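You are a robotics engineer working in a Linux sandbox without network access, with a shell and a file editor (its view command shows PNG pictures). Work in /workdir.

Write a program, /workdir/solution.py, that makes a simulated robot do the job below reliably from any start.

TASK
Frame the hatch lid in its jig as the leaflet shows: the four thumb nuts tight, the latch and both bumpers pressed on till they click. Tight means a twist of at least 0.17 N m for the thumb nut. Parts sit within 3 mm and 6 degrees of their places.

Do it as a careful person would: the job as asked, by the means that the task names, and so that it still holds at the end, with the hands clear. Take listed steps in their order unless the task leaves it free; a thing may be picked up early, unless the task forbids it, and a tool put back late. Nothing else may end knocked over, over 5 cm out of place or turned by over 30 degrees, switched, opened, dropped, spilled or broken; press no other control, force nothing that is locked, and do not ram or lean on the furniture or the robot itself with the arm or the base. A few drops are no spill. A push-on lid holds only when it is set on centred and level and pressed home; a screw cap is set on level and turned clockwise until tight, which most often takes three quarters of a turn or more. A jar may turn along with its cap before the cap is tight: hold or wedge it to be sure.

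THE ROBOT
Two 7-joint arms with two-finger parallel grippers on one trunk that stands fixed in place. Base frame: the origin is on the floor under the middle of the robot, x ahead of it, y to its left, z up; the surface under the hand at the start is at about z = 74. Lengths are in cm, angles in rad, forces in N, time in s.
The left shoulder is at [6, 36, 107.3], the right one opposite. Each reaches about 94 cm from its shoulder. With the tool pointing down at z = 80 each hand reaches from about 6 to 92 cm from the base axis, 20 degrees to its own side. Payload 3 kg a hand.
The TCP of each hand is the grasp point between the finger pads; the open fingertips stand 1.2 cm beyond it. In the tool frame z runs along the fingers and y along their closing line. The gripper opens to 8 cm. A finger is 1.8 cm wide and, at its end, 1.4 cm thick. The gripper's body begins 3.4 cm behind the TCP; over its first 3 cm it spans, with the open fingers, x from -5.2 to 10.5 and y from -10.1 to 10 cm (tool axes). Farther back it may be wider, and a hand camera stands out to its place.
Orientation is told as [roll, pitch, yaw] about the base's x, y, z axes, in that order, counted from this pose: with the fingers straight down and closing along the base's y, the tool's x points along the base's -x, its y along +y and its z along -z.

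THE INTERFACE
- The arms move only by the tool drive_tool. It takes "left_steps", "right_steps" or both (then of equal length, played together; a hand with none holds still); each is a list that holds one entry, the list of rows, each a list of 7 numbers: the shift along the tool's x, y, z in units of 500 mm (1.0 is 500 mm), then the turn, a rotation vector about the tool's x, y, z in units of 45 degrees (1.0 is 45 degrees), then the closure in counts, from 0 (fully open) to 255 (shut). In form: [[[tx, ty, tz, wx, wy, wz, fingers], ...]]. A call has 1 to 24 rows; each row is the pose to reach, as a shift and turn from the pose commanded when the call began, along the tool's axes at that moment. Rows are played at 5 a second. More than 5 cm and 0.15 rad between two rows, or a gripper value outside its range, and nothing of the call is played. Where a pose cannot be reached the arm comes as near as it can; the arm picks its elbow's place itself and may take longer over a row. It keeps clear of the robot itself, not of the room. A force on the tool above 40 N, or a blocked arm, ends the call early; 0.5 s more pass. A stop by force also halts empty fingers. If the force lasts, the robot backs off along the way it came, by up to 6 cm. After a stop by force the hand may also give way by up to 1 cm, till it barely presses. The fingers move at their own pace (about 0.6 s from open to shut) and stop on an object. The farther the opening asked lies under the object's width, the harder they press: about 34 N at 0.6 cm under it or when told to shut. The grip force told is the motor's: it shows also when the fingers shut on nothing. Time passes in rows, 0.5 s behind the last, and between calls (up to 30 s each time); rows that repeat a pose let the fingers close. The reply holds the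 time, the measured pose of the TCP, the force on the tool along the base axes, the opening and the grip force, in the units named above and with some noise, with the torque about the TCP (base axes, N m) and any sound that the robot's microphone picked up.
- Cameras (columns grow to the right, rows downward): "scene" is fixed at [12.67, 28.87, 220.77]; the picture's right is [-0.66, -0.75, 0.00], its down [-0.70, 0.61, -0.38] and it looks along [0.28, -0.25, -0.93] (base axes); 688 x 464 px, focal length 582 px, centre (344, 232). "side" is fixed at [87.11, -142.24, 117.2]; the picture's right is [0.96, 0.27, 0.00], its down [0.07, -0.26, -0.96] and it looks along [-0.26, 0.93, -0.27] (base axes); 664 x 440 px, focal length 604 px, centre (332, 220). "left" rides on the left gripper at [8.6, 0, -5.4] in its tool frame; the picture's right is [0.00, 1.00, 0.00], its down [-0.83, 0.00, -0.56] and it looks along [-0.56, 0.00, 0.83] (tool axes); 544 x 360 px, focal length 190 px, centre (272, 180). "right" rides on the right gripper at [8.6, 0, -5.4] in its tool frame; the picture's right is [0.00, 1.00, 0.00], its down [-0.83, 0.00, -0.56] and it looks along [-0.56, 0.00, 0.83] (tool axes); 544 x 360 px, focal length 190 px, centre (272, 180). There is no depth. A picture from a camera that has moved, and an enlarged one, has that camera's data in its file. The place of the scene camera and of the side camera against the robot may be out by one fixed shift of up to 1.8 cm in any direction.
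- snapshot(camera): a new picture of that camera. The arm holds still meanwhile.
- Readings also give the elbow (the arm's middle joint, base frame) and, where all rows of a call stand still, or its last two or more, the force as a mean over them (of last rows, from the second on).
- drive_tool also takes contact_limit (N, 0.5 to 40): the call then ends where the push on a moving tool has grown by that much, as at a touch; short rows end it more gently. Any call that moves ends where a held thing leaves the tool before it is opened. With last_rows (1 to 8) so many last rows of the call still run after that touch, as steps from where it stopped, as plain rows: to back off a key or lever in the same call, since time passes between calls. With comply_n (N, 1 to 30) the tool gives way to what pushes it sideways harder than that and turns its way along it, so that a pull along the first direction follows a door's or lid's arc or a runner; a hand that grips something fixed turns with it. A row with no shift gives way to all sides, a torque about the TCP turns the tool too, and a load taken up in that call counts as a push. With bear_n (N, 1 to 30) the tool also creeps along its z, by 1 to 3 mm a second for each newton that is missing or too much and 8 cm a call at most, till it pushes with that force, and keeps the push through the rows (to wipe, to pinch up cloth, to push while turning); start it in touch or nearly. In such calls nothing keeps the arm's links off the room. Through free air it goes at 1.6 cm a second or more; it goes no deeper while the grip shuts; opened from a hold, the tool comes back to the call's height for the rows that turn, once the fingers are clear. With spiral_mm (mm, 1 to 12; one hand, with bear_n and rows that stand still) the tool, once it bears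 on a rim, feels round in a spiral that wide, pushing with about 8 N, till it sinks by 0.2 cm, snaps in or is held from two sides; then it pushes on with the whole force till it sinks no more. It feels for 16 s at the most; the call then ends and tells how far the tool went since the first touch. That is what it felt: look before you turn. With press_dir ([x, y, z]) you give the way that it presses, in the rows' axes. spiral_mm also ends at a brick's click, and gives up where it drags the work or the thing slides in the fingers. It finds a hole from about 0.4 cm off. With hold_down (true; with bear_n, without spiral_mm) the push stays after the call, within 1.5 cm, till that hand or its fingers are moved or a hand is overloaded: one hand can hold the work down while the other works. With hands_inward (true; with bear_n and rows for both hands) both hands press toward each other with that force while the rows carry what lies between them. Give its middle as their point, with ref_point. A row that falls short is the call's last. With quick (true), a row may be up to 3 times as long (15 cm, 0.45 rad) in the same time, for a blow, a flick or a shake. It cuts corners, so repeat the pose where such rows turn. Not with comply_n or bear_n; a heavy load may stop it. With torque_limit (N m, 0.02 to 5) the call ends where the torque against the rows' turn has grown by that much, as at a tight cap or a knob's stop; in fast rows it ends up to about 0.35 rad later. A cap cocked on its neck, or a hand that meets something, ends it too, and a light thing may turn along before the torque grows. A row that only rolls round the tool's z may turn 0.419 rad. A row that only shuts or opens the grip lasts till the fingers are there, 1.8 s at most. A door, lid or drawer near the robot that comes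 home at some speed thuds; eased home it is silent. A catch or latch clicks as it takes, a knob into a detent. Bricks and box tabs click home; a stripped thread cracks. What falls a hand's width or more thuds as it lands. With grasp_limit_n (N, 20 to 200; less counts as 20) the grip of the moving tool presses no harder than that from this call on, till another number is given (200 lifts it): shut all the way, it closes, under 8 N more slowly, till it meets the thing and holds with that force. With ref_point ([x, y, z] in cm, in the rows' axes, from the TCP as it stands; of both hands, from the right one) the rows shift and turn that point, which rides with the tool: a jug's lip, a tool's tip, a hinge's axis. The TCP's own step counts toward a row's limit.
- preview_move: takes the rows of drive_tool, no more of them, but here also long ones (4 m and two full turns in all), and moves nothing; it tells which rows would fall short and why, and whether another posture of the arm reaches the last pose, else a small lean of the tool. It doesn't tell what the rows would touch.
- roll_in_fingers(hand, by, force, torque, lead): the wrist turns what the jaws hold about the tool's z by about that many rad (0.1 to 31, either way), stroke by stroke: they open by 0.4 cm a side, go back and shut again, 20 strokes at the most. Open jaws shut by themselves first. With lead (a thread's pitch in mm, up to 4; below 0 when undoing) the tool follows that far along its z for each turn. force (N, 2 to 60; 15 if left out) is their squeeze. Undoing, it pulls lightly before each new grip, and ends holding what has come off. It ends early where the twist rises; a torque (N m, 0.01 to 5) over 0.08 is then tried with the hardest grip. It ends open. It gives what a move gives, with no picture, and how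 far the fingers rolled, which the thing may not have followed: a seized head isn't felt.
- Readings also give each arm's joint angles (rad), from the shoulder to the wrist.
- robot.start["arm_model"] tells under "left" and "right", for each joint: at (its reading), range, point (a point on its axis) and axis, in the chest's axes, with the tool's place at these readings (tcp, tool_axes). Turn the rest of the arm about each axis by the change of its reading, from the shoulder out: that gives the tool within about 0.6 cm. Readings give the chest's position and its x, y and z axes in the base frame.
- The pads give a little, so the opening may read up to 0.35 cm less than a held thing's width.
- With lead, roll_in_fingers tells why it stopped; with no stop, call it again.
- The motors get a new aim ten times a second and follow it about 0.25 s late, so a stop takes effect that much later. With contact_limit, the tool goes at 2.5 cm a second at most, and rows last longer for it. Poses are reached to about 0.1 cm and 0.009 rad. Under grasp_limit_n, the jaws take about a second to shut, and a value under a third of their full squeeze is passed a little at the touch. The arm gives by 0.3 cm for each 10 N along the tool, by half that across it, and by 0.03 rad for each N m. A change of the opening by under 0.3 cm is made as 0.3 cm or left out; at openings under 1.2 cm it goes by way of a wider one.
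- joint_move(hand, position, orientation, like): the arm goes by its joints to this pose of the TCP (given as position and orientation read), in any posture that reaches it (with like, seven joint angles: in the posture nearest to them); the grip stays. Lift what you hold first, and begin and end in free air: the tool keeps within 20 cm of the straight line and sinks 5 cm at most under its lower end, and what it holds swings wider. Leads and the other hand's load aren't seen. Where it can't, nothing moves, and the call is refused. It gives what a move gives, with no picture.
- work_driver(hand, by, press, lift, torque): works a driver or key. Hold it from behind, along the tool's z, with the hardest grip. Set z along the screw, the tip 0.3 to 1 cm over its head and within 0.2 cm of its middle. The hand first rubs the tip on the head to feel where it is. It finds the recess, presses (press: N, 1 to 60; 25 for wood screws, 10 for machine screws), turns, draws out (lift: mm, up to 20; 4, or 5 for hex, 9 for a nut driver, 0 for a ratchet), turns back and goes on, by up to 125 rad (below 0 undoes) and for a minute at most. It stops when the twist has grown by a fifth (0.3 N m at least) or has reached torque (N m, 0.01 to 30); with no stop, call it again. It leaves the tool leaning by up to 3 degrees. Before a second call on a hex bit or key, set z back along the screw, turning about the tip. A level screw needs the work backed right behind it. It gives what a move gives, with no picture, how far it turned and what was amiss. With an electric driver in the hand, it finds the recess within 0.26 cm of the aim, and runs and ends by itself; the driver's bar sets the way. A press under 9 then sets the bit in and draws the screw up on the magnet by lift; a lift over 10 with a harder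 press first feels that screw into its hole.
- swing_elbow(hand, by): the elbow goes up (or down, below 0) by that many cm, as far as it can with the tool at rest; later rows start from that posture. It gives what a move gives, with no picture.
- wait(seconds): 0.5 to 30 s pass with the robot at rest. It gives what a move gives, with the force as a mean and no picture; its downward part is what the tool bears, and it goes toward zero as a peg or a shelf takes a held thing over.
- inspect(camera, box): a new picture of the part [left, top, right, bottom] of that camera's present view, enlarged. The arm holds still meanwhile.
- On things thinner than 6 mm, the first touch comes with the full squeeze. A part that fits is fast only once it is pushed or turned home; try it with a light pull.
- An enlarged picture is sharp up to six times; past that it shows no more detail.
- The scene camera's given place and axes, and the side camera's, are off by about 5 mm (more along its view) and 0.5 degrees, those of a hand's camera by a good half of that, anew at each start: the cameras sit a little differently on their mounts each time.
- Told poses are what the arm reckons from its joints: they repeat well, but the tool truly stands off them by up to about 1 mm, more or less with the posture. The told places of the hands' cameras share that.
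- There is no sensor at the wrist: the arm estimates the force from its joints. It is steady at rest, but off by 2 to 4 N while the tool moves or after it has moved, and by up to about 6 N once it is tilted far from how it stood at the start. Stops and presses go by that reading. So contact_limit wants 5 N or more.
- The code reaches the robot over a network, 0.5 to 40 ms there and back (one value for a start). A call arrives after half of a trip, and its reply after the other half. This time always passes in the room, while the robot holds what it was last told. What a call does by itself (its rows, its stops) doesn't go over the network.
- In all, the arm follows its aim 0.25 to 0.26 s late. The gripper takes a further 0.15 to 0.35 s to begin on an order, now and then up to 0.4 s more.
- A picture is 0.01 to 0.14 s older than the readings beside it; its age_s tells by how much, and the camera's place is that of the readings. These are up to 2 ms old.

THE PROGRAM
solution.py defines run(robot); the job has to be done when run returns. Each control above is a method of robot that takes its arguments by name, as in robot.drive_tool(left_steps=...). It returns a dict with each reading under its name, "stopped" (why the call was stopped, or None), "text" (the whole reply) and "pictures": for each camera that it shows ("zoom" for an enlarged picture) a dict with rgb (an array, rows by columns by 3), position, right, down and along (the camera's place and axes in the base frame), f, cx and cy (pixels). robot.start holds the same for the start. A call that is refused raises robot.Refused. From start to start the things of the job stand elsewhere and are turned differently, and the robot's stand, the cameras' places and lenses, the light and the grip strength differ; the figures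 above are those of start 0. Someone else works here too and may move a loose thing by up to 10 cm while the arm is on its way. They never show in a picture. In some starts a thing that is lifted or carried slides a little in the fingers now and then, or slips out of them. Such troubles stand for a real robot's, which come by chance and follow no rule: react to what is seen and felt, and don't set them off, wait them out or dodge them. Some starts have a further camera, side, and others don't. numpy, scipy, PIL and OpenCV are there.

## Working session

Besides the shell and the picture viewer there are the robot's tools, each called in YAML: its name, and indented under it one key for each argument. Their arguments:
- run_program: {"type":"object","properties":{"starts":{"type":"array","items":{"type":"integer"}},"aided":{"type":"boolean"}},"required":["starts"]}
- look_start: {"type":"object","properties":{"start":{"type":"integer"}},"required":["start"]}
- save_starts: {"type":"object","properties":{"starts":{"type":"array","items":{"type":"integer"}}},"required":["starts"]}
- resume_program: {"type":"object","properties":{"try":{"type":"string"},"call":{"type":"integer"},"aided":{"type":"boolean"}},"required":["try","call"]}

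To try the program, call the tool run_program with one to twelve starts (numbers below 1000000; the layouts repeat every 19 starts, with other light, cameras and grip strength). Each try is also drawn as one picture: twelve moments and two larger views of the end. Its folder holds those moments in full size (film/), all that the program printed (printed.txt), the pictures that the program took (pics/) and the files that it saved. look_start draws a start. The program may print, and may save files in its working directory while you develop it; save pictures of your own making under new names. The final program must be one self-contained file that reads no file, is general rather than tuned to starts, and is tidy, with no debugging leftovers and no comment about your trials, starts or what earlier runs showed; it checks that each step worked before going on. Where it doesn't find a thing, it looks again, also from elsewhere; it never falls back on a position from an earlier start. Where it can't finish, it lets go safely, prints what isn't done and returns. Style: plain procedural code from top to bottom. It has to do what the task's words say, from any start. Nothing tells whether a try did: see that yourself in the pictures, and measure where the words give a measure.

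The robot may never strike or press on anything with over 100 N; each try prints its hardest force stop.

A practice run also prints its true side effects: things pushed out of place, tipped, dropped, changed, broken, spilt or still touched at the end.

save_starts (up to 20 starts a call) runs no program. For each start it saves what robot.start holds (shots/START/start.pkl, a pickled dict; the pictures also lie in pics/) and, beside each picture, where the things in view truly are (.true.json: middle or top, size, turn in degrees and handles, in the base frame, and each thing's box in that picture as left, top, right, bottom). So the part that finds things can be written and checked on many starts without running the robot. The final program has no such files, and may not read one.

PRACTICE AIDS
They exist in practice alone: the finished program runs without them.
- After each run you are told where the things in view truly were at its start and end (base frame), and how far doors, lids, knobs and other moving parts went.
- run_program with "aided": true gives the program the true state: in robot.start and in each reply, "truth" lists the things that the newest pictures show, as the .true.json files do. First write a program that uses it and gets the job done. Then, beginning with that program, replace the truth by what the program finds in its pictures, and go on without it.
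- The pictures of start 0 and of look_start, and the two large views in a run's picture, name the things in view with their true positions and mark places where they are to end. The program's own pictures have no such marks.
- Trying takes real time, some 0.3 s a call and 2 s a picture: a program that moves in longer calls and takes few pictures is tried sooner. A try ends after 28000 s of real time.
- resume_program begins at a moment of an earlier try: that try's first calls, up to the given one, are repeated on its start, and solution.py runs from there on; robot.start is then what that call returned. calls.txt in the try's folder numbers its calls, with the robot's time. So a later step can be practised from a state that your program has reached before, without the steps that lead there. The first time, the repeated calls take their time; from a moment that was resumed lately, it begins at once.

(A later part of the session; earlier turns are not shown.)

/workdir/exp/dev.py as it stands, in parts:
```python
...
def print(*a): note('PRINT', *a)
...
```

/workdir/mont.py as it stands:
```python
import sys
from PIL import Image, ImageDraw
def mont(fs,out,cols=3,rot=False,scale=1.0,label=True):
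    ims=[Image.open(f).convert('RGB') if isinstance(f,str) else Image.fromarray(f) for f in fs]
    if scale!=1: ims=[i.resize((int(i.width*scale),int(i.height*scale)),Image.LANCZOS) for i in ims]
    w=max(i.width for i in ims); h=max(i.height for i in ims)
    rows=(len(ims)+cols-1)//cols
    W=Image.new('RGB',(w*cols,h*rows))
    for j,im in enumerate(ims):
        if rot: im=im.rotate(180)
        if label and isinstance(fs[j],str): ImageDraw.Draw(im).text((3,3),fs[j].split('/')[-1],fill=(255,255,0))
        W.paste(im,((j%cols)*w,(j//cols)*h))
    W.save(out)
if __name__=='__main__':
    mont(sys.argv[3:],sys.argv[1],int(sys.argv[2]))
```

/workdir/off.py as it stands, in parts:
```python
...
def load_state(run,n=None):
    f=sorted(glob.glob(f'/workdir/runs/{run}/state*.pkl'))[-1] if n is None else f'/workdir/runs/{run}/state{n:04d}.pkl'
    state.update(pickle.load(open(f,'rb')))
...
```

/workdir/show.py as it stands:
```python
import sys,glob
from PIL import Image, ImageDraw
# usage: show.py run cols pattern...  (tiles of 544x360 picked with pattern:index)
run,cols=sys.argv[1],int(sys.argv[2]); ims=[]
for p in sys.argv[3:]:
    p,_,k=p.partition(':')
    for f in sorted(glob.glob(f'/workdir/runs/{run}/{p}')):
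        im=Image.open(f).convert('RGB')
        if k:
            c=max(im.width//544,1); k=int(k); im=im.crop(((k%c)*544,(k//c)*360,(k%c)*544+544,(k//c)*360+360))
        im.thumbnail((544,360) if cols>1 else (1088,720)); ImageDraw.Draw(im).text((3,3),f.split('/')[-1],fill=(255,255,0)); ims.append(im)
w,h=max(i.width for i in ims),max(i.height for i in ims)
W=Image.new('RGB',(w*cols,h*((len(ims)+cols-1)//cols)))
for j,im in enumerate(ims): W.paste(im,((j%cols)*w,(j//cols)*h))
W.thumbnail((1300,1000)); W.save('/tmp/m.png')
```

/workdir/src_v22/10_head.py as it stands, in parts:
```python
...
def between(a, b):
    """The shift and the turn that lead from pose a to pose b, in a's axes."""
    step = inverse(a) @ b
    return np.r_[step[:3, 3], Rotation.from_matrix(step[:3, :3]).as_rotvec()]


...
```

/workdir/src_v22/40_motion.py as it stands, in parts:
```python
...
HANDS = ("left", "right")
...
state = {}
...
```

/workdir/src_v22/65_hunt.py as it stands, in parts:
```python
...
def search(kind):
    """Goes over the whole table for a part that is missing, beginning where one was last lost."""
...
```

```bash
cd /workdir && L=runs/022_start71/log.txt; awk -F'[][ ]' '$2>=433 && $2<=600' $L | grep -v -E "checkpoint|hunt" | cut -c1-200 | head -60; echo; awk -F'[][ ]' '$2>=1040' $L | grep -E "PLAN|see_held" | cut -c1-170 | head -40
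```

```text
[435 527s] fit f0435_122_see_loose d [-0.359, 0.108, -0.007, 0.0, -0.0, 0.004] q 0.71 210 2
[435 527s] fit f0435_123_see_loose d [0.349, -0.107, 0.001, 0.0, -0.0, 0.004] q 0.55 187 2
[445 531s] fit f0445_124_see_held d [-0.145, 0.07, 0.422, 0.012, 0.056, 0.007] q 0.65 168 6
[445 532s] fit f0445_125_see_held d [0.459, 0.057, 0.614, -0.002, 0.052, 0.006] q 0.59 194 6
[445 532s] fit f0445_126_see_held d [-0.036, 0.145, 0.193, 0.004, -0.012, -0.009] q 0.82 177 6
[453 539s] fit f0453_127_see_held d [-0.182, -0.001, -0.225, -0.011, -0.031, 0.004] q 0.71 134 6
[453 539s] fit f0453_128_see_held d [-0.181, 0.015, -0.349, -0.007, -0.026, 0.005] q 0.7 134 6
[453 539s] fit f0453_129_see_held d [-0.059, 0.012, -0.337, -0.008, 0.01, 0.01] q 0.72 137 6
[455 540s] fit f0455_130_see_lid d [-0.057, 0.233, -0.098, 0.001, -0.001, -0.006] q 0.77 743 2
[456 543s] CALL drive_tool {'contact_limit': 10} row 4 (right hand): CONTACT {} t 481.0 [76.2, -5.91, 80.08] F [-0.4, 0.1, 0.0] w 0.13
[456 543s]  move settle r err [1.066, -0.16, -0.221, 0.01, -0.011, -0.007] F [-0.4, 0.1, 0.0] w 0.13 STOP
[456 543s] PRINT the right hand met something
[457 544s]  move put_aside r err [0.035, 0.06, -0.169, -0.01, -0.003, 0.006] F [-0.1, 2.5, -0.8] w 0.13 
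[459 551s] CALL drive_tool {'contact_limit': 7} row 10 (right hand): CONTACT {} t 488.0 [46.23, -4.67, 76.46] F [-0.6, 1.4, 1.4] w 0.13
[459 551s]  move set_down r err [0.078, -0.027, -0.222, 0.0, -0.005, -0.004] F [-0.6, 1.4, 1.4] w 0.13 STOP
[476 574s] PLAN hinge right [45.1, -5.0, 0.0] grip [1.05, 2.0, 2.2, -3.14, 0.0, -1.57] to [74.9, -5.2, -0.0] True
[479 581s] fit f0479_131_see_loose d [-0.137, -0.098, 0.012, 0.0, 0.0, -0.006] q 0.64 231 2
[479 581s] fit f0479_132_see_loose d [-0.245, -0.488, -0.018, 0.0, -0.0, 0.002] q 0.48 217 2
[489 585s] fit f0489_133_see_held d [-0.262, -0.011, -0.201, 0.0, -0.056, -0.006] q 0.27 150 6
[489 585s] fit f0489_134_see_held d [-0.899, 0.049, 0.62, -0.001, 0.048, 0.005] q 0.65 158 6
[489 585s] fit f0489_135_see_held d [-0.253, 0.188, 0.059, -0.004, -0.014, -0.009] q 0.84 158 6
[496 590s] fit f0496_136_see_held d [-0.25, 0.015, -0.009, -0.004, -0.004, -0.002] q 0.8 115 6
[498 590s] fit f0498_137_see_lid d [-0.092, 0.206, -0.097, 0.001, -0.002, -0.005] q 0.69 851 2
[506 600s]  settle 0.081 8
[507 603s] CALL drive_tool {'contact_limit': 9} row 5 (right hand): CONTACT {} t 534.1 [76.13, -2.5, 79.66] F [-0.9, 0.5, 1.2] w 0.13
[507 603s]  move thread_on r err [-0.038, -0.033, -1.383, -0.001, -0.002, -0.003] F [-0.9, 0.5, 1.2] w 0.13 STOP
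[508 641s] CALL drive_tool {'bear_n': 10, 'spiral_mm': 2} None {'the right tool went since the first touch': [0.11, 0.16, -0.06]} t 551.3 [76.2, -2.32, 79.6] F [-1.6, 1.7, 7.9] w 0.13
[509 643s]  move thread_on r err [0.164, -0.015, 0.507, -0.001, -0.004, -0.001] F [-1.1, -1.4, 0.0] w 0.13 
[515 645s] fit f0515_138_see_held d [-0.25, 0.029, 0.158, -0.007, -0.029, 0.002] q 0.79 112 6
[517 645s] fit f0517_139_see_lid d [-0.117, 0.223, -0.107, 0.001, -0.002, -0.005] q 0.69 835 2
[522 654s]  settle 0.048 5
[523 658s] CALL drive_tool {'contact_limit': 9} row 6 (right hand): CONTACT {} t 558.2 [76.16, -2.28, 79.6] F [0.2, -0.8, 3.2] w 0.13
[523 658s]  move thread_on r err [0.049, -0.045, -1.514, -0.001, 0.001, 0.001] F [0.2, -0.8, 3.2] w 0.13 STOP
[524 707s] CALL drive_tool {'bear_n': 10, 'spiral_mm': 2} None {'the right tool went since the first touch': [0.17, 0.13, -0.06]} t 575.5 [76.33, -2.13, 79.53] F [0.9, 2.3, 7.3] w 0.13
[525 709s]  move thread_on r err [0.113, 0.052, 0.499, -0.007, 0.001, 0.016] F [1.0, -0.2, -1.5] w 0.13 
[531 711s] fit f0531_140_see_held d [-0.25, -0.007, 0.014, -0.001, -0.03, -0.0] q 0.79 113 6
[533 712s] fit f0533_141_see_lid d [-0.116, 0.219, -0.098, 0.001, -0.002, -0.004] q 0.66 844 2
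[537 718s]  settle 0.059 4
[538 722s] CALL drive_tool {'contact_limit': 9} row 6 (right hand): CONTACT {} t 581.5 [76.16, -1.99, 79.54] F [0.3, -1.4, 1.3] w 0.13
[538 722s]  move thread_on r err [0.052, -0.049, -1.493, -0.003, -0.0, 0.004] F [0.3, -1.4, 1.3] w 0.13 STOP
[539 770s] CALL drive_tool {'bear_n': 10, 'spiral_mm': 2} None {'the right tool went since the first touch': [-0.18, 0.28, -0.36]} t 598.7 [75.96, -1.75, 79.17] F [0.8, -2.2, 8.8] w 0.13
[539 770s] PRINT the hinge did not go on its pins
[540 772s]  move put_aside r err [-0.111, 0.089, 0.405, 0.0, -0.0, 0.009] F [0.1, -0.2, -0.4] w 0.13 
[542 777s] CALL drive_tool {'contact_limit': 7} row 11 (right hand): CONTACT {} t 606.1 [46.31, -1.8, 76.08] F [-0.3, -0.9, 1.1] w 0.13
[542 777s]  move set_down r err [0.001, -0.032, -0.092, -0.003, 0.007, 0.006] F [-0.3, -0.9, 1.1] w 0.13 STOP
[559 802s] PLAN hinge right [45.2, -3.7, 0.0] grip [1.05, -0.25, 2.4, -3.14, 0.28, -1.57] to [74.9, -5.2, -0.0] True
[565 813s] fit f0565_142_see_loose d [-0.121, -0.089, 0.001, -0.0, 0.0, 0.0] q 0.79 304 4
[565 813s] fit f0565_143_see_loose d [-0.331, 0.158, -0.016, 0.0, -0.0, 0.004] q 0.43 289 4
[576 820s] fit f0576_144_see_held d [-0.2, 0.078, 0.281, 0.006, 0.034, 0.007] q 0.62 189 6
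[576 820s] fit f0576_145_see_held d [0.683, 0.023, 0.56, -0.007, 0.004, -0.002] q 0.55 193 6
[576 820s] fit f0576_146_see_held d [0.069, 0.196, -0.027, 0.002, 0.003, -0.003] q 0.83 195 6
[584 829s] fit f0584_147_see_held d [0.026, -0.003, -0.029, -0.004, -0.002, -0.002] q 0.85 174 6
[586 831s] fit f0586_148_see_lid d [-0.066, 0.189, -0.041, 0.001, 0.001, -0.008] q 0.72 1018 2
[591 835s]  settle 0.05 5
[592 839s]  move thread_on r err [-0.056, -0.0, -0.006, -0.001, -0.001, -0.0] F [-0.5, -0.3, 1.2] w 0.13 
[598 841s] fit f0598_149_see_held d [0.0, 0.012, 0.046, -0.002, 0.001, 0.001] q 0.86 170 6

[1046 2294s] PLAN bumper right [69.9, -49.4, -0.0] grip [0.0, 0.0, 1.55, 3.14, 0.0, 2.75] to [57.1, -0.1, -0.0] True
[1053 2299s] fit f1053_226_see_held d [-0.03, 0.048, -0.0, 0.0, 0.0, -0.0] q 0.37 46 1
[1053 2299s] fit f1053_227_see_held d [0.508, 0.019, -0.453, 0.0, 0.203, 0.0] q 0.43 46 1
[1053 2299s] fit f1053_228_see_held d [0.164, 0.194, -0.116, 0.002, 0.051, -0.02] q 0.48 52 1
[1073 2317s] PLAN bumper right [65.6, -50.1, -0.0] grip [0.0, 0.0, 1.55, 3.14, 0.0, 1.96] to [57.1, -0.1, 0.8] True
[1080 2323s] fit f1080_230_see_held d [0.003, 0.021, -0.0, 0.0, -0.0, -0.0] q 0.33 46 1
[1080 2323s] fit f1080_231_see_held d [0.768, 0.039, -0.627, 0.0, 0.154, -0.0] q 0.37 50 1
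[1080 2323s] fit f1080_232_see_held d [0.179, 0.21, -0.107, 0.002, -0.05, -0.02] q 0.52 54 1
[1082 2329s] fit f1082_233_see_held d [-0.044, 0.015, 0.006, -0.0, 0.0, -0.0] q 0.58 57 1
[1082 2329s] fit f1082_234_see_held d [-0.107, 0.027, 0.134, 0.001, 0.083, -0.0] q 0.78 55 1
[1082 2329s] fit f1082_235_see_held d [-0.178, 0.035, 0.191, 0.0, 0.067, -0.02] q 0.78 54 1
[1098 2358s] PLAN bumper right [83.3, -21.8, 0.0] grip [-0.13, 0.0, 1.66, 3.14, 0.14, 3.14] to [57.1, -10.1, 0.4] True
[1105 2363s] fit f1105_240_see_held d [0.034, 0.027, -0.0, 0.0, -0.0, 0.0] q 0.31 46 1
[1105 2363s] fit f1105_241_see_held d [-0.361, 0.042, 0.274, -0.0, 0.102, 0.0] q 0.45 47 1
[1105 2363s] fit f1105_242_see_held d [0.195, 0.15, -0.097, -0.0, 0.023, 0.02] q 0.48 52 1
[1125 2385s] PLAN bumper right [77.8, -23.3, 1.2] grip [0.0, 0.0, 1.55, 3.14, 0.0, 3.14] to [57.1, -10.1, 0.4] True
[1132 2392s] fit f1132_244_see_held d [-0.017, 0.008, 0.0, -0.0, 0.0, 0.0] q 0.34 47 1
[1132 2392s] fit f1132_245_see_held d [0.489, 0.007, -0.429, -0.0, 0.148, -0.0] q 0.42 45 1
[1132 2392s] fit f1132_246_see_held d [0.134, 0.179, -0.045, 0.001, 0.039, -0.02] q 0.44 54 1
[1152 2410s] PLAN bumper right [77.8, -23.3, 1.2] grip [0.0, 0.0, 1.55, -3.14, 0.0, -1.96] to [57.1, -10.1, -0.8] True
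[1161 2419s] fit f1161_248_see_held d [0.079, 0.049, 0.002, 0.0, -0.0, 0.0] q 0.35 46 1
[1161 2419s] fit f1161_249_see_held d [0.625, 0.067, -0.547, 0.0, 0.149, 0.0] q 0.44 46 1
[1161 2419s] fit f1161_250_see_held d [0.104, 0.175, -0.069, 0.001, 0.028, -0.02] q 0.51 47 1
[1181 2439s] PLAN bumper right [77.7, -23.3, -0.0] grip [0.0, 0.0, 1.55, 3.14, 0.0, -0.79] to [57.1, -10.1, -2.0] True
[1189 2447s] fit f1189_252_see_held d [-0.017, 0.022, -0.0, 0.0, 0.0, -0.0] q 0.32 46 1
[1189 2447s] fit f1189_253_see_held d [0.653, 0.052, -0.571, 0.0, 0.158, 0.0] q 0.42 48 1
[1189 2447s] fit f1189_254_see_held d [0.21, 0.189, -0.151, 0.002, 0.048, -0.02] q 0.49 53 1
[1209 2465s] PLAN bumper right [77.8, -23.3, -0.0] grip [0.0, 0.0, 1.55, -3.14, 0.0, -1.57] to [57.1, -10.1, -1.2] True
[1216 2473s] fit f1216_256_see_held d [0.017, 0.051, 0.001, 0.0, 0.0, -0.0] q 0.44 46 1
[1216 2473s] fit f1216_257_see_held d [0.725, 0.045, -0.597, 0.001, 0.153, -0.0] q 0.46 48 1
[1216 2473s] fit f1216_258_see_held d [0.051, 0.165, 0.024, -0.0, 0.038, -0.02] q 0.54 45 1
[1218 2476s] fit f1218_259_see_held d [0.009, 0.043, 0.0, 0.001, -0.001, 0.0] q 0.81 54 1
```

```bash
cd /workdir && grep calibrate runs/022_start71/log.txt | cut -c1-140; python3 - <<'EOF'
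from off import *
for d in sorted(glob.glob('runs/02[12]_*')):
    r=d[5:]; load_state(r)
    import re
    ys={'left':[],'right':[]}; hand=None
    for l in open(d+'/log.txt'):
        m=re.search(r'PLAN (bracket|short tube|long tube|rib|gusset|hinge|nut|latch|bumper) (left|right)',l)
        if m: hand=m.group(2); kind=m.group(1); first=True
        m=re.search(r'see_held d (\[.*\]) q ([\d.]+)',l)
        if m and first and kind in('bracket','short tube','long tube','rib','latch'): ys[hand].append(abs(eval(m.group(1))[1])); first=False
    print(r,*[(between(np.eye(4),state['mount_error'][h])*[1,1,1,100,100,100]).round(2) for h in HANDS],[round(float(np.median(ys[h])),2) for h in HANDS])
EOF
python3 show.py 022_start71 2 'f1132_244*' 'f1132_246*' 'f1218_259*' 'f0489_135*:1'
```

```text
[11 7s] fit f0011_2_calibrate d [-0.11, 0.18, -0.076, -0.003, -0.003, -0.0] q 0.73 1475 4
[16 12s] fit f0016_3_calibrate d [-0.039, 0.009, 0.068, -0.004, -0.002, -0.0] q 0.73 1356 4
[19 14s] fit f0019_4_calibrate d [-0.251, -0.22, -0.097, -0.004, 0.001, -0.001] q 0.78 1243 2
[24 17s] fit f0024_5_calibrate d [-0.441, -0.141, -0.022, -0.002, 0.002, -0.002] q 0.76 1497 4
[30 20s] fit f0030_6_calibrate d [-0.492, 0.054, -0.089, -0.0, 0.001, -0.0] q 0.77 1253 4
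[58 202s] fit f0058_8_calibrate d [-0.372, -0.143, -0.271, 0.014, -0.007, -0.002] q 0.43 1599 4
[63 205s] fit f0063_9_calibrate d [0.034, -0.3, -0.432, -0.001, 0.004, -0.015] q 0.66 1523 4
[66 208s] fit f0066_10_calibrate d [-0.158, -0.24, 0.029, 0.016, 0.005, -0.0] q 0.33 1155 2
[72 212s] fit f0072_11_calibrate d [0.085, -0.02, -0.414, -0.009, 0.005, -0.002] q 0.45 1574 4
[77 215s] fit f0077_12_calibrate d [0.094, -0.105, -0.399, 0.002, -0.001, -0.014] q 0.79 1194 4
021_start19 [ 0.05 -0.22  0.2  -0.43  0.45 -0.38] [ 0.2  -0.09  0.03 -0.09 -0.18 -0.01] [0.02, 0.01]
021_start24 [-0.19 -0.19  0.07  0.04 -0.17  0.1 ] [ 0.01 -0.48  0.2   0.33 -0.06  0.21] [0.02, 0.01]
021_start27 [ 0.01  0.1  -0.15  0.32 -0.32  0.01] [-0.15  0.29  0.14  0.18 -0.32 -0.14] [0.01, 0.01]
021_start28 [-0.01 -0.38  0.34  0.47  0.41  0.33] [-0.12  0.18 -0.06  0.21 -0.21 -0.33] [0.02, 0.01]
021_start40 [ 0.12  0.13  0.04  0.46  0.08 -0.1 ] [-0.02 -0.24 -0.43  0.18 -0.35 -0.18] [0.01, 0.02]
021_start42 [ 0.05  0.03 -0.08 -0.28  0.2   0.45] [-0.25 -0.21 -0.05  0.15 -0.73 -0.18] [0.02, 0.01]
022_start58 [-0.07 -0.12 -0.08 -0.1  -0.06 -0.39] [ 0.23 -0.11  0.01 -0.01  0.4   0.05] [0.02, 0.01]
022_start59 [ 0.15  0.05 -0.07  0.15  0.22  0.07] [-0.25 -0.22  0.3  -0.04  0.3   0.1 ] [0.01, 0.02]
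022_start60 [ 0.08 -0.17  0.08 -0.04  0.2  -0.08] [ 0.03 -0.25  0.18 -0.28  0.11 -0.05] [0.03, 0.01]
022_start62 [ 0.02  0.01 -0.75  0.18  0.32  0.12] [-0.27 -0.11  0.36 -0.29 -0.28 -0.19] [0.0, 0.01]
022_start63 [ 0.16 -0.29  0.03 -0.33  0.03 -0.4 ] [-0.17 -0.12  0.12 -0.14 -0.01  0.27] [0.01, 0.03]
022_start64 [-0.04  0.07 -0.23  0.08  0.15 -0.03] [ 0.23 -0.02  0.48 -0.2   0.11 -0.14] [0.01, 0.01]
022_start67 [ 0.1   0.12 -0.31  0.08 -0.27 -0.2 ] [-0.28 -0.35 -0.37 -0.37  0.43  0.36] [0.01, 0.02]
022_start68 [-0.23 -0.23 -0.02 -0.01 -0.07 -0.05] [-0.3  -0.05  0.44  0.09 -0.34  0.1 ] [0.02, 0.05]
022_start69 [ 0.08 -0.43  0.03  0.03  0.11 -0.46] [ 0.04 -0.15 -0.1  -0.45  0.08  0.29] [0.02, 0.0]
022_start70 [ 0.02 -0.01  0.18  0.5  -0.34 -0.28] [ 0.16 -0.09  0.34 -0.23 -0.03 -0.4 ] [0.01, 0.01]
022_start71 [-0.08 -0.16 -0.11  0.17  0.16  0.01] [ 0.26  0.22 -0.26 -0.28 -0.41 -0.31] [0.01, 0.02]
022_start72 [-0.42 -0.   -0.27 -0.4   0.02  0.19] [-0.19 -0.14  0.22  0.04  0.18 -0.02] [0.02, 0.01]
```

View /tmp/m.png

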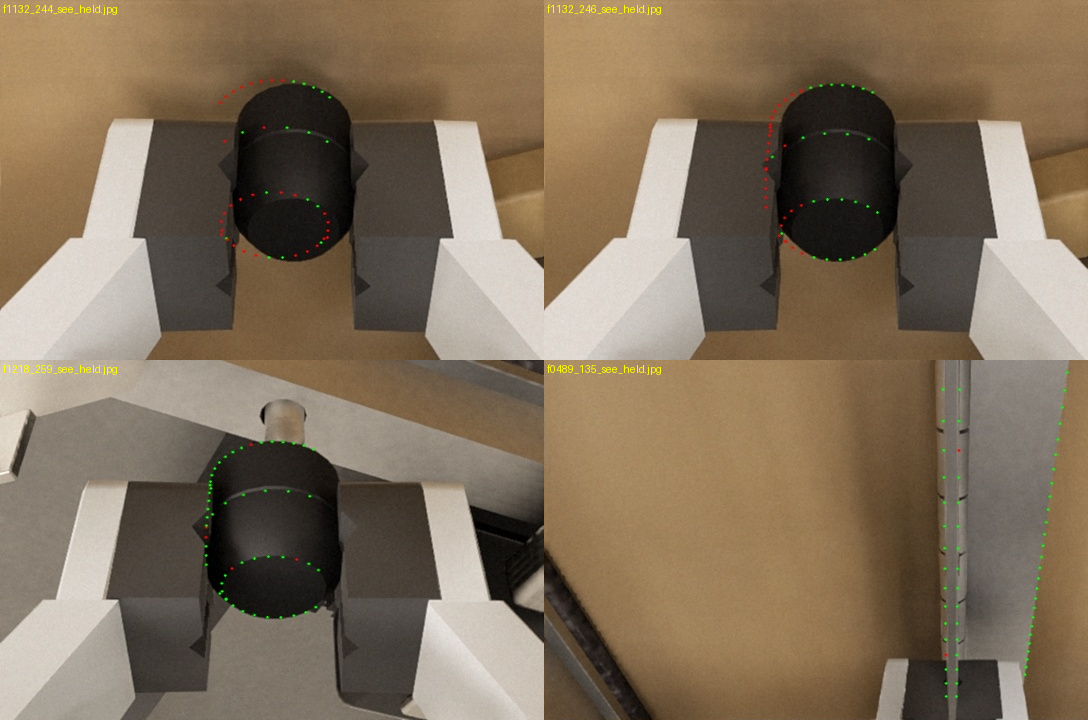

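```bash
cd /workdir && cat > t_stat.py <<'EOF'
import glob,re,sys,collections,numpy as np
S=collections.defaultdict(list)
for d in sorted(sum((glob.glob(f'runs/{p}_*') for p in sys.argv[1:]),[])):
    kind=None; L=[l for l in open(d+'/log.txt')]
    for l in L:
        m=re.search(r'PLAN (bracket|short tube|long tube|rib|gusset|hinge|nut|latch|bumper) (left|right)',l)
        if m: kind=m.group(1); seen=set(); best={}
        m=re.search(r'\[(\d+) .*fit f\d+_\d+_(\w+) d (\[.*\]) q ([\d.]+) (\d+)',l)
        if m:
            key=(d[5:],int(m.group(1)),m.group(2))
            S[(kind,m.group(2))].append((key,float(m.group(4)),eval(m.group(3))))
        if 'spiral_mm' in l: S[(kind,'spiral')].append(((d[5:],0,l[:6]),0,[0]*6))
for k,v in sorted(S.items(),key=lambda kv:(kv[0][1],str(kv[0][0]))):
    best={}
    for key,q,dd in v:
        if key not in best or q>best[key][0]+(0.08 if k[1]=='see_held' else 0): best[key]=(q,dd)
    q=np.array([b[0] for b in best.values()]); D=np.abs([b[1] for b in best.values()])
    worst=sorted(best,key=lambda key:best[key][0])[:2]
    if k[1]=='spiral': print(k,len(q),collections.Counter(key[0][4:] for key in best).most_common(4)); continue
    print(k[1][4:],k[0],len(q),'q',np.percentile(q,[0,5,50]).round(2).tolist(),'d95',np.percentile(D[:,:3],95,axis=0).round(2).tolist(),[f'{w[0][9:]}:{w[1]}' for w in worst])
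EOF
python3 t_stat.py 021 022
```

```text
brate None 180 q [0.33, 0.63, 0.74] d95 [0.49, 0.42, 0.46] ['71:66', '71:58']
_leaflet None 18 q [0.22, 0.25, 0.36] d95 [0.0, 0.63, 0.0] ['59:36', '70:36']
_lid None 18 q [0.58, 0.6, 0.68] d95 [0.15, 0.16, 0.48] ['69:6', '60:6']
held bracket 233 q [0.42, 0.69, 0.85] d95 [0.06, 0.04, 0.06] ['70:165', '64:149']
held bumper 74 q [0.42, 0.47, 0.64] d95 [0.2, 0.1, 0.18] ['71:1189', '71:1132']
held gusset 106 q [0.36, 0.71, 0.9] d95 [0.07, 0.04, 0.08] ['63:480', '62:468']
held hinge 63 q [0.71, 0.78, 0.85] d95 [0.24, 0.14, 0.16] ['71:453', '69:350']
held latch 51 q [0.63, 0.66, 0.73] d95 [0.24, 0.05, 0.17] ['19:759', '72:925']
held long tube 114 q [0.68, 0.73, 0.86] d95 [0.11, 0.05, 0.14] ['60:298', '68:292']
held nut 148 q [0.7, 0.77, 0.84] d95 [0.1, 0.04, 0.13] ['67:838', '19:679']
held rib 108 q [0.7, 0.75, 0.87] d95 [0.07, 0.05, 0.1] ['19:328', '71:369']
held short tube 117 q [0.68, 0.77, 0.85] d95 [0.16, 0.04, 0.11] ['70:222', '62:220']
lid bracket 147 q [0.54, 0.58, 0.7] d95 [0.11, 0.15, 0.15] ['59:187', '71:121']
lid bumper 68 q [0.54, 0.56, 0.64] d95 [0.12, 0.14, 0.07] ['71:1097', '71:1231']
lid gusset 68 q [0.61, 0.61, 0.7] d95 [0.16, 0.22, 0.17] ['24:504', '64:529']
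lid hinge 38 q [0.51, 0.53, 0.69] d95 [0.17, 0.22, 0.12] ['72:479', '58:409']
lid latch 34 q [0.53, 0.55, 0.63] d95 [0.12, 0.16, 0.05] ['19:766', '71:1045']
lid long tube 73 q [0.48, 0.6, 0.69] d95 [0.12, 0.14, 0.08] ['71:304', '19:279']
lid nut 136 q [0.54, 0.57, 0.67] d95 [0.15, 0.15, 0.12] ['59:809', '72:741']
lid rib 70 q [0.57, 0.62, 0.68] d95 [0.12, 0.14, 0.06] ['28:381', '28:349']
lid short tube 74 q [0.55, 0.61, 0.67] d95 [0.12, 0.2, 0.15] ['19:222', '40:236']
loose bracket 86 q [0.77, 0.8, 0.91] d95 [0.12, 0.12, 0.04] ['72:259', '40:169']
loose bumper 40 q [0.78, 0.8, 0.84] d95 [0.16, 0.17, 0.02] ['60:825', '70:884']
loose gusset 39 q [0.03, 0.73, 0.89] d95 [0.1, 0.17, 0.04] ['68:440', '63:422']
loose hinge 25 q [0.61, 0.63, 0.79] d95 [0.17, 0.2, 0.04] ['71:414', '72:443']
loose latch 18 q [0.35, 0.58, 0.73] d95 [0.15, 0.22, 0.06] ['67:924', '59:878']
loose long tube 41 q [0.7, 0.75, 0.87] d95 [0.12, 0.13, 0.06] ['68:272', '68:248']
loose nut 80 q [0.64, 0.69, 0.76] d95 [0.17, 0.2, 0.04] ['67:846', '59:788']
loose rib 73 q [0.71, 0.78, 0.91] d95 [0.17, 0.12, 0.06] ['59:352', '62:325']
loose short tube 41 q [0.76, 0.78, 0.9] d95 [0.11, 0.09, 0.03] ['64:241', '70:231']
seated bracket 72 q [0.62, 0.67, 0.74] d95 [0.05, 0.07, 0.04] ['58:110', '71:108']
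seated bumper 34 q [0.73, 0.75, 0.8] d95 [0.06, 0.06, 0.1] ['59:954', '19:793']
seated gusset 34 q [0.68, 0.69, 0.74] d95 [0.08, 0.07, 0.07] ['63:531', '24:505']
seated hinge 17 q [0.58, 0.59, 0.7] d95 [0.12, 0.08, 0.13] ['72:480', '19:372']
seated latch 17 q [0.66, 0.67, 0.73] d95 [0.1, 0.07, 0.2] ['59:901', '19:767']
seated long tube 36 q [0.67, 0.77, 0.86] d95 [0.14, 0.06, 0.16] ['58:304', '42:277']
seated nut 68 q [0.66, 0.67, 0.76] d95 [0.04, 0.06, 0.11] ['28:637', '69:673']
seated rib 35 q [0.74, 0.75, 0.84] d95 [0.09, 0.05, 0.06] ['27:344', '42:353']
seated short tube 36 q [0.77, 0.79, 0.85] d95 [0.1, 0.07, 0.08] ['64:239', '71:286']
('bracket', 'spiral') 5 [('start72', 3), ('start70', 1), ('start71', 1)]
('bumper', 'spiral') 4 [('start19', 1), ('start28', 1), ('start42', 1), ('start69', 1)]
('hinge', 'spiral') 5 [('start71', 3), ('start59', 1), ('start63', 1)]
('latch', 'spiral') 1 [('start19', 1)]
('nut', 'spiral') 12 [('start19', 2), ('start24', 1), ('start42', 1), ('start59', 1)]
('short tube', 'spiral') 8 [('start60', 2), ('start19', 1), ('start28', 1), ('start40', 1)]
```

```bash
cd /workdir && for d in runs/02[12]_*; do grep -B3 "spiral_mm" $d/log.txt | grep -E "settle|move thread_on|spiral" | sed "s/^/${d:14}/; s/CALL drive_tool {'bear_n': 10, 'spiral_mm': 2}//; s/the \(left\|right\) tool went since the first touch//; s/ t [0-9.]* \[[^]]*\]//; s/\[\([0-9]*\) [0-9]*s\]/:\1/; s/move thread_on//" | paste -s -d' ' | sed 's/[0-9]*:[0-9]* *settle/\n&/g' | grep -v '^$' | sed 's/ \+/ /g' | cut -c1-215; done | head -40
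```

```text
19:189 settle 0.036 3 19:190 l err [-0.033, 0.007, -1.254, 0.005, -0.01, -0.003] F [-0.7, -0.2, -0.2] w 1.18 STOP 19:191 row 3 (left hand): it sank and bears again, or is held from two sides {'': [-0.34, -0.1, -1.22
19:602 settle 0.04 1 19:603 r err [-0.001, 0.045, -0.553, 0.002, 0.004, -0.001] F [-2.6, -2.0, 0.1] w 2.33 STOP 19:604 row 3 (right hand): it sank and bears again, or is held from two sides {'': [0.04, -0.33, -0.5]}
19:683 settle 0.033 2 19:684 r err [-0.011, 0.039, -0.505, 0.002, 0.0, -0.002] F [-3.5, -2.5, -2.7] w 2.31 STOP 19:685 row 3 (right hand): it sank and bears again, or is held from two sides {'': [-0.08, 0.03, -0.5]}
19:756 settle 0.043 1 19:757 r err [-0.07, 0.043, -0.714, -0.002, -0.0, -0.002] F [-1.5, -1.0, -3.3] w 3.95 STOP 19:758 None {'': [0.01, 0.0, -0.43]} F [-2.2, -5.9, 8.9] w 3.93 
19:809 settle 0.048 3 19:810 r err [0.033, 0.021, -0.601, 0.001, -0.001, 0.001] F [-2.3, -1.1, -1.3] w 1.6 STOP 19:811 row 3 (right hand): it sank and bears again, or is held from two sides {'': [0.04, 0.14, -0.57]}
24:521 settle 0.043 1 24:522 r err [0.057, -0.046, -0.567, -0.001, -0.001, -0.003] F [1.6, -0.7, 0.3] w 2.36 STOP 24:523 row 3 (right hand): it sank and bears again, or is held from two sides {'': [-0.16, -0.06, -0.
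28:228 settle 0.043 4 28:229 l err [-0.079, -0.047, -1.238, -0.002, -0.008, 0.001] F [0.1, -0.7, 2.6] w 1.19 STOP 28:230 row 3 (left hand): it sank and bears again, or is held from two sides {'': [-0.16, -0.07, -1.1
28:882 settle 0.018 1 28:883 r err [-0.031, 0.005, -0.521, -0.002, -0.001, -0.003] F [-0.4, 0.2, 0.0] w 1.55 STOP 28:884 row 3 (right hand): it sank and bears again, or is held from two sides {'': [-0.14, -0.27, -0.
40:206 settle 0.041 3 40:207 l err [-0.216, 0.01, -1.304, -0.0, -0.001, -0.001] F [1.9, 0.8, -0.2] w 1.18 STOP 40:208 row 3 (left hand): it sank and bears again, or is held from two sides {'': [-0.15, 0.2, -1.21]} F
42:189 settle 0.025 1 42:190 l err [-0.098, -0.055, -1.298, -0.001, -0.008, -0.007] F [-1.5, 0.4, 1.8] w 1.18 STOP 42:191 row 3 (left hand): it sank and bears again, or is held from two sides {'': [-0.18, 0.1, -1.21
42:496 settle 0.066 6 42:497 r err [0.006, -0.033, -0.637, 0.0, -0.001, -0.0] F [-0.5, -1.7, 1.1] w 2.31 STOP 42:498 row 3 (right hand): it sank and bears again, or is held from two sides {'': [-0.2, 0.11, -0.53]} F
42:865 settle 0.054 3 42:866 r err [-0.047, 0.06, -0.492, 0.002, -0.003, -0.003] F [-0.5, -0.2, 0.5] w 1.57 STOP 42:867 None {'': [-0.12, 0.15, 0.0]} F [-2.2, -4.0, 11.9] w 1.6
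59:457 settle 0.032 5 59:458 l err [-0.255, -0.005, -0.62, 0.006, 0.006, -0.0] F [-2.5, -0.6, 1.9] w 0.15 STOP 59:459 row 3 (left hand): it sank and bears again, or is held from two sides {'': [-0.37, -0.09, -0.12]}
59:810 settle 0.036 1 59:811 r err [0.025, -0.065, -0.589, -0.001, -0.001, -0.006] F [0.1, -0.3, 2.3] w 2.34 STOP 59:812 row 3 (right hand): it sank and bears again, or is held from two sides {'': [0.05, -0.02, -0.4
60:182 settle 0.044 1 60:183 l err [-0.049, -0.033, -1.311, 0.002, -0.003, 0.003] F [0.3, 0.0, 1.1] w 1.2 STOP 60:184 row 3 (left hand): it sank and bears again, or is held from two sides {'': [-0.26, 0.11, -1.06]} 
60:190 settle 0.015 1 60:191 l err [-0.028, -0.03, -1.2, 0.001, -0.007, -0.003] F [-0.3, -0.1, 0.9] w 1.2 STOP 60:192 row 3 (left hand): it sank and bears again, or is held from two sides {'': [-0.21, 0.01, -1.0]} F
60:729 settle 0.035 2 60:730 r err [0.029, 0.044, -0.631, -0.003, 0.001, -0.001] F [-0.9, -0.4, 2.0] w 2.35 STOP 60:731 None {'': [-0.06, -0.07, -0.05]} F [-3.3, -6.1, 7.6] w 2.35
62:223 settle 0.044 1 62:224 l err [-0.098, -0.088, -1.396, 0.0, 0.005, 0.003] F [-2.1, -1.3, -0.6] w 1.18 STOP 62:225 row 3 (left hand): it sank and bears again, or is held from two sides {'': [-0.18, 0.18, -1.21]}
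62:653 settle 0.041 1 62:654 l err [0.064, 0.034, -0.673, -0.005, -0.002, -0.003] F [-0.7, -1.2, -1.3] w 2.33 STOP 62:655 row 3 (left hand): it sank and bears again, or is held from two sides {'': [-0.24, -0.07, -0.
63:407 settle 0.109 8 63:408 l err [-0.11, -0.06, -0.763, 0.001, 0.009, -0.005] F [-1.4, -1.1, 3.2] w 0.13 STOP 63:409 row 3 (left hand): it sank and bears again, or is held from two sides {'': [0.19, 0.18, -0.69]} 
63:789 settle 0.025 1 63:790 r err [0.053, -0.026, -0.55, -0.005, 0.001, -0.001] F [-0.1, 0.9, -0.5] w 2.3 STOP 63:791 row 3 (right hand): it sank and bears again, or is held from two sides {'': [-0.13, -0.06, -0.47
64:658 settle 0.026 2 64:659 r err [0.039, -0.084, -0.543, 0.0, -0.0, 0.005] F [-0.2, 1.8, -1.3] w 2.29 STOP 64:660 row 3 (right hand): it sank and bears again, or is held from two sides {'': [0.13, 0.02, -0.02]} F 
67:217 settle 0.05 3 67:218 l err [-0.103, -0.018, -1.275, -0.003, -0.007, -0.003] F [-0.5, 0.4, 0.6] w 1.17 STOP 67:219 row 3 (left hand): it sank and bears again, or is held from two sides {'': [-0.2, -0.01, -1.2]
67:686 settle 0.045 2 67:687 r err [-0.022, 0.007, -0.522, -0.0, 0.003, 0.0] F [-0.2, 0.4, -0.9] w 2.34 STOP 67:688 None {'': [-0.02, 0.03, -0.04]} F [0.3, -7.3, 9.8] w 2.3
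68:580 settle 0.041 6 68:581 r err [0.062, -0.05, -0.673, 0.002, 0.0, -0.001] F [1.2, -0.1, -1.3] w 2.3 STOP 68:582 None {'': [-0.12, -0.19, -0.06]} F [10.2, 3.4, 4.1] w 2.3
69:805 settle 0.052 3 69:806 r err [0.021, -0.049, -0.528, -0.005, 0.0, -0.002] F [-0.3, 0.1, 0.8] w 1.4 STOP 69:807 row 3 (right hand): it sank and bears again, or is held from two sides {'': [0.12, 0.19, -0.58]} F
70:147 settle 0.054 4 70:148 l err [-0.032, 0.06, -2.466, 0.001, -0.003, 0.0] F [1.7, -1.8, 1.3] w 1.19 STOP 70:149 row 3 (left hand): it sank and bears again, or is held from two sides {'': [-0.22, 0.05, -0.02]} F 
70:673 settle 0.041 1 70:674 r err [0.068, -0.029, -0.664, -0.002, 0.002, -0.004] F [0.5, -4.3, -1.8] w 2.31 STOP 70:675 row 3 (right hand): it sank and bears again, or is held from two sides {'': [-0.15, 0.07, -0.5
71:125 settle 0.042 4 71:126 l err [0.169, 0.037, -2.508, -0.001, 0.006, -0.005] F [-2.4, 0.4, -0.3] w 1.19 STOP 71:127 row 3 (left hand): it sank and bears again, or is held from two sides {'': [-0.28, 0.1, -2.56]}
71:506 settle 0.081 8 71:507 r err [-0.038, -0.033, -1.383, -0.001, -0.002, -0.003] F [-0.9, 0.5, 1.2] w 0.13 STOP 71:508 None {'': [0.11, 0.16, -0.06]} F [-1.6, 1.7, 7.9] w 0.13 
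71:522 settle 0.048 5 71:523 r err [0.049, -0.045, -1.514, -0.001, 0.001, 0.001] F [0.2, -0.8, 3.2] w 0.13 STOP 71:524 None {'': [0.17, 0.13, -0.06]} F [0.9, 2.3, 7.3] w 0.13 
71:537 settle 0.059 4 71:538 r err [0.052, -0.049, -1.493, -0.003, -0.0, 0.004] F [0.3, -1.4, 1.3] w 0.13 STOP 71:539 None {'': [-0.18, 0.28, -0.36]} F [0.8, -2.2, 8.8] w 0.13
72:175 settle 0.065 6 72:176 l err [-0.065, -0.002, -1.295, -0.001, 0.004, 0.002] F [-2.0, -0.2, 0.3] w 1.19 STOP 72:177 None {'': [0.02, 0.04, -0.02]} F [-6.8, 0.5, 4.8] w 1.19 
72:186 settle 0.054 3 72:187 l err [-0.087, 0.037, -1.306, -0.001, 0.0, 0.003] F [-2.2, 1.2, 1.0] w 1.19 STOP 72:188 row 3 (left hand): it sank and bears again, or is held from two sides {'': [-0.21, 0.1, 0.01]} F [
72:195 settle 0.032 1 72:196 l err [-0.052, 0.063, -1.29, -0.001, -0.004, 0.001] F [-1.8, 1.3, 1.1] w 1.19 STOP 72:197 None {'': [0.07, -0.1, -0.02]} F [-8.1, 0.1, 8.8] w 1.19
```

```bash
cd /workdir && python3 - <<'EOF'
from PIL import Image, ImageDraw
import glob
fs=['022_start72/h0153.jpg','022_start72/h0257.jpg','022_start64/h0944.jpg']
W=Image.new('RGB',(1300,287*3))
for i,f in enumerate(fs):
    im=Image.open('runs/'+f); im=im.resize((1300,287)); W.paste(im,(0,287*i))
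W.save('/tmp/m.png')
EOF
awk -F'[][ ]' '$2>=147 && $2<=170' runs/022_start70/log.txt | cut -c1-130; awk -F'[][ ]' '$2>=140 && $2<=157' runs/022_start64/log.txt | cut -c1-130;  awk -F'[][ ]' '$2>=470 && $2<=482' runs/022_start63/log.txt | cut -c1-130; cat t_hunt.py
```

```text
[147 234s]  settle 0.054 4
[148 235s] CALL drive_tool {'contact_limit': 9} row 6 (left hand): CONTACT {} t 162.3 [62.2, -10.69, 78.75] F [1.7, -1.8, 1.3] w 1
[148 235s]  move thread_on l err [-0.032, 0.06, -2.466, 0.001, -0.003, 0.0] F [1.7, -1.8, 1.3] w 1.19 STOP
[149 246s] CALL drive_tool {'bear_n': 10, 'spiral_mm': 2} row 3 (left hand): it sank and bears again, or is held from two sides {'
[150 246s] fit f0150_35_see_held d [0.044, -0.011, -0.012, -0.005, 0.003, -0.002] q 0.73 92 1
[150 246s] fit f0150_36_see_held d [0.037, -0.011, -0.006, -0.005, 0.004, -0.002] q 0.74 93 1
[150 246s] fit f0150_37_see_held d [0.044, -0.011, -0.012, -0.005, 0.003, -0.002] q 0.73 92 1
[156 249s] fit f0156_38_see_lid d [-0.067, -0.034, 0.061, -0.0, 0.001, 0.001] q 0.64 645 4
[157 249s] fit f0157_39_see_seated d [-0.025, -0.01, 0.024, -0.004, 0.002, -0.0] q 0.8 398 5
[157 249s] PRINT fitted: bracket
[157 249s] checkpoint bracket
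[157 250s] PLAN bracket right [84.8, -2.3, -1.5] grip [3.45, -0.21, 2.11, -2.89, 0.27, 0.07] to [71.0, -4.0, -2.4] False
[160 254s] fit f0160_40_see_loose d [0.075, -0.057, -0.048, -0.0, -0.0, -0.002] q 0.85 197 1
[165 257s] fit f0165_41_see_held d [-0.165, 0.05, 0.029, 0.003, -0.004, 0.003] q 0.42 99 1
[165 257s] fit f0165_42_see_held d [0.842, -0.007, -0.371, -0.0, -0.041, 0.008] q 0.44 96 1
[165 257s] fit f0165_43_see_held d [0.338, -0.012, -0.15, 0.001, -0.003, 0.026] q 0.5 93 1
[167 261s]  move set_down r err [-0.068, -0.05, -0.025, 0.002, -0.002, 0.001] F [1.1, -2.8, 1.2] w 1.21 
[169 263s] checkpoint bracket
[169 263s] PLAN bracket right [71.1, -4.0, -2.4] grip [0.0, 2.2, 1.5, -3.14, 0.0, -1.57] to [79.9, -12.9, 1.6] True
[140 262s] fit f0140_32_see_held d [0.024, -0.011, -0.002, -0.001, -0.001, -0.001] q 0.82 92 1
[142 266s] fit f0142_33_see_held d [0.027, 0.003, -0.021, 0.001, 0.018, -0.001] q 0.77 93 1
[142 266s] fit f0142_34_see_held d [0.029, 0.003, -0.023, 0.001, 0.017, -0.001] q 0.77 93 1
[142 266s] fit f0142_35_see_held d [0.027, 0.003, -0.021, 0.001, 0.018, -0.001] q 0.77 93 1
[146 267s] fit f0146_36_see_lid d [0.002, 0.02, -0.024, -0.0, -0.001, -0.0] q 0.75 498 4
[147 268s]  settle 0.038 1
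[148 271s]  move thread_on l err [-0.027, 0.066, -0.062, -0.0, 0.001, -0.006] F [-1.9, 0.8, 2.3] w 1.17 
[149 271s] fit f0149_37_see_held d [-0.01, -0.031, -0.027, 0.003, -0.001, -0.002] q 0.57 92 1
[149 271s] fit f0149_38_see_held d [-0.026, -0.037, -0.008, 0.013, -0.002, -0.003] q 0.61 92 1
[149 271s] fit f0149_39_see_held d [-0.03, -0.04, -0.008, 0.01, -0.0, -0.004] q 0.6 90 1
[155 274s] fit f0155_40_see_lid d [-0.005, 0.034, -0.022, 0.0, 0.0, 0.001] q 0.63 654 4
[156 274s] fit f0156_41_see_seated d [0.029, -0.021, 0.043, -0.006, 0.005, -0.005] q 0.75 374 5
[156 274s] PRINT fitted: bracket
[156 274s] checkpoint bracket
[156 274s] PLAN bracket left [62.3, 54.9, -1.0] grip [4.43, 0.0, 1.61, 3.14, -0.14, 3.14] to [66.0, -1.9, 0.8] False
[475 567s] fit f0475_114_see_held d [0.048, 0.018, -0.003, -0.007, -0.005, -0.001] q 0.96 166 2
[480 580s] fit f0480_115_see_held d [-0.156, -0.007, -0.239, 0.001, -0.054, 0.002] q 0.2 157 2
[480 580s] fit f0480_116_see_held d [-0.621, -0.005, -0.449, 0.001, -0.062, -0.006] q 0.36 149 2
[480 580s] fit f0480_117_see_held d [-0.283, 0.029, -0.239, -0.002, 0.062, 0.023] q 0.27 161 2
[480 580s] PRINT the gusset was not made out in the fingers
[481 583s]  move put_aside l err [-0.4, 0.587, 0.321, -0.006, -0.01, 0.013] F [1.2, 2.8, -0.3] w 0.1 
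[482 586s] PRINT the gusset slipped out of the fingers
from off import *
import off
def p6(P): return np.r_[P[:3, 3], Rotation.from_matrix(P[:3, :3]).as_euler('xyz')].round(2).tolist()
src=open('src/65_hunt.py').read().replace("    return np.mean(contrasts[1]) >","    print('   holes',[(round(float(np.mean(c)),2),len(c)) for c in contrasts],end='')\n    return np.mean(contrasts[1]) >")
exec(src,off.__dict__); holes_aside=off.holes_aside
for f in (sys.argv[1:] or sorted(glob.glob('runs/017*/lost*.pkl'))):
    run=f.split('/')[1]; n=int(f[-8:-4]); part,sights=pickle.load(open(f,'rb'))
    st=[s for s in sorted(glob.glob(f'runs/{run}/state*.pkl')) if int(s[-8:-4])<=n][-1]; state.update(pickle.load(open(st,'rb')))
    me=min(state['parts'],key=lambda p:np.abs(p['pose']-part['pose']).max()); kind=me['kind']
    pose,share=best_lying(me,sights)
    print(run,n,kind,p6(pose),round(share,2),end='')
    if SYMMETRY.get(kind)==2: holes_aside(kind,pose,sights)
    print()
```

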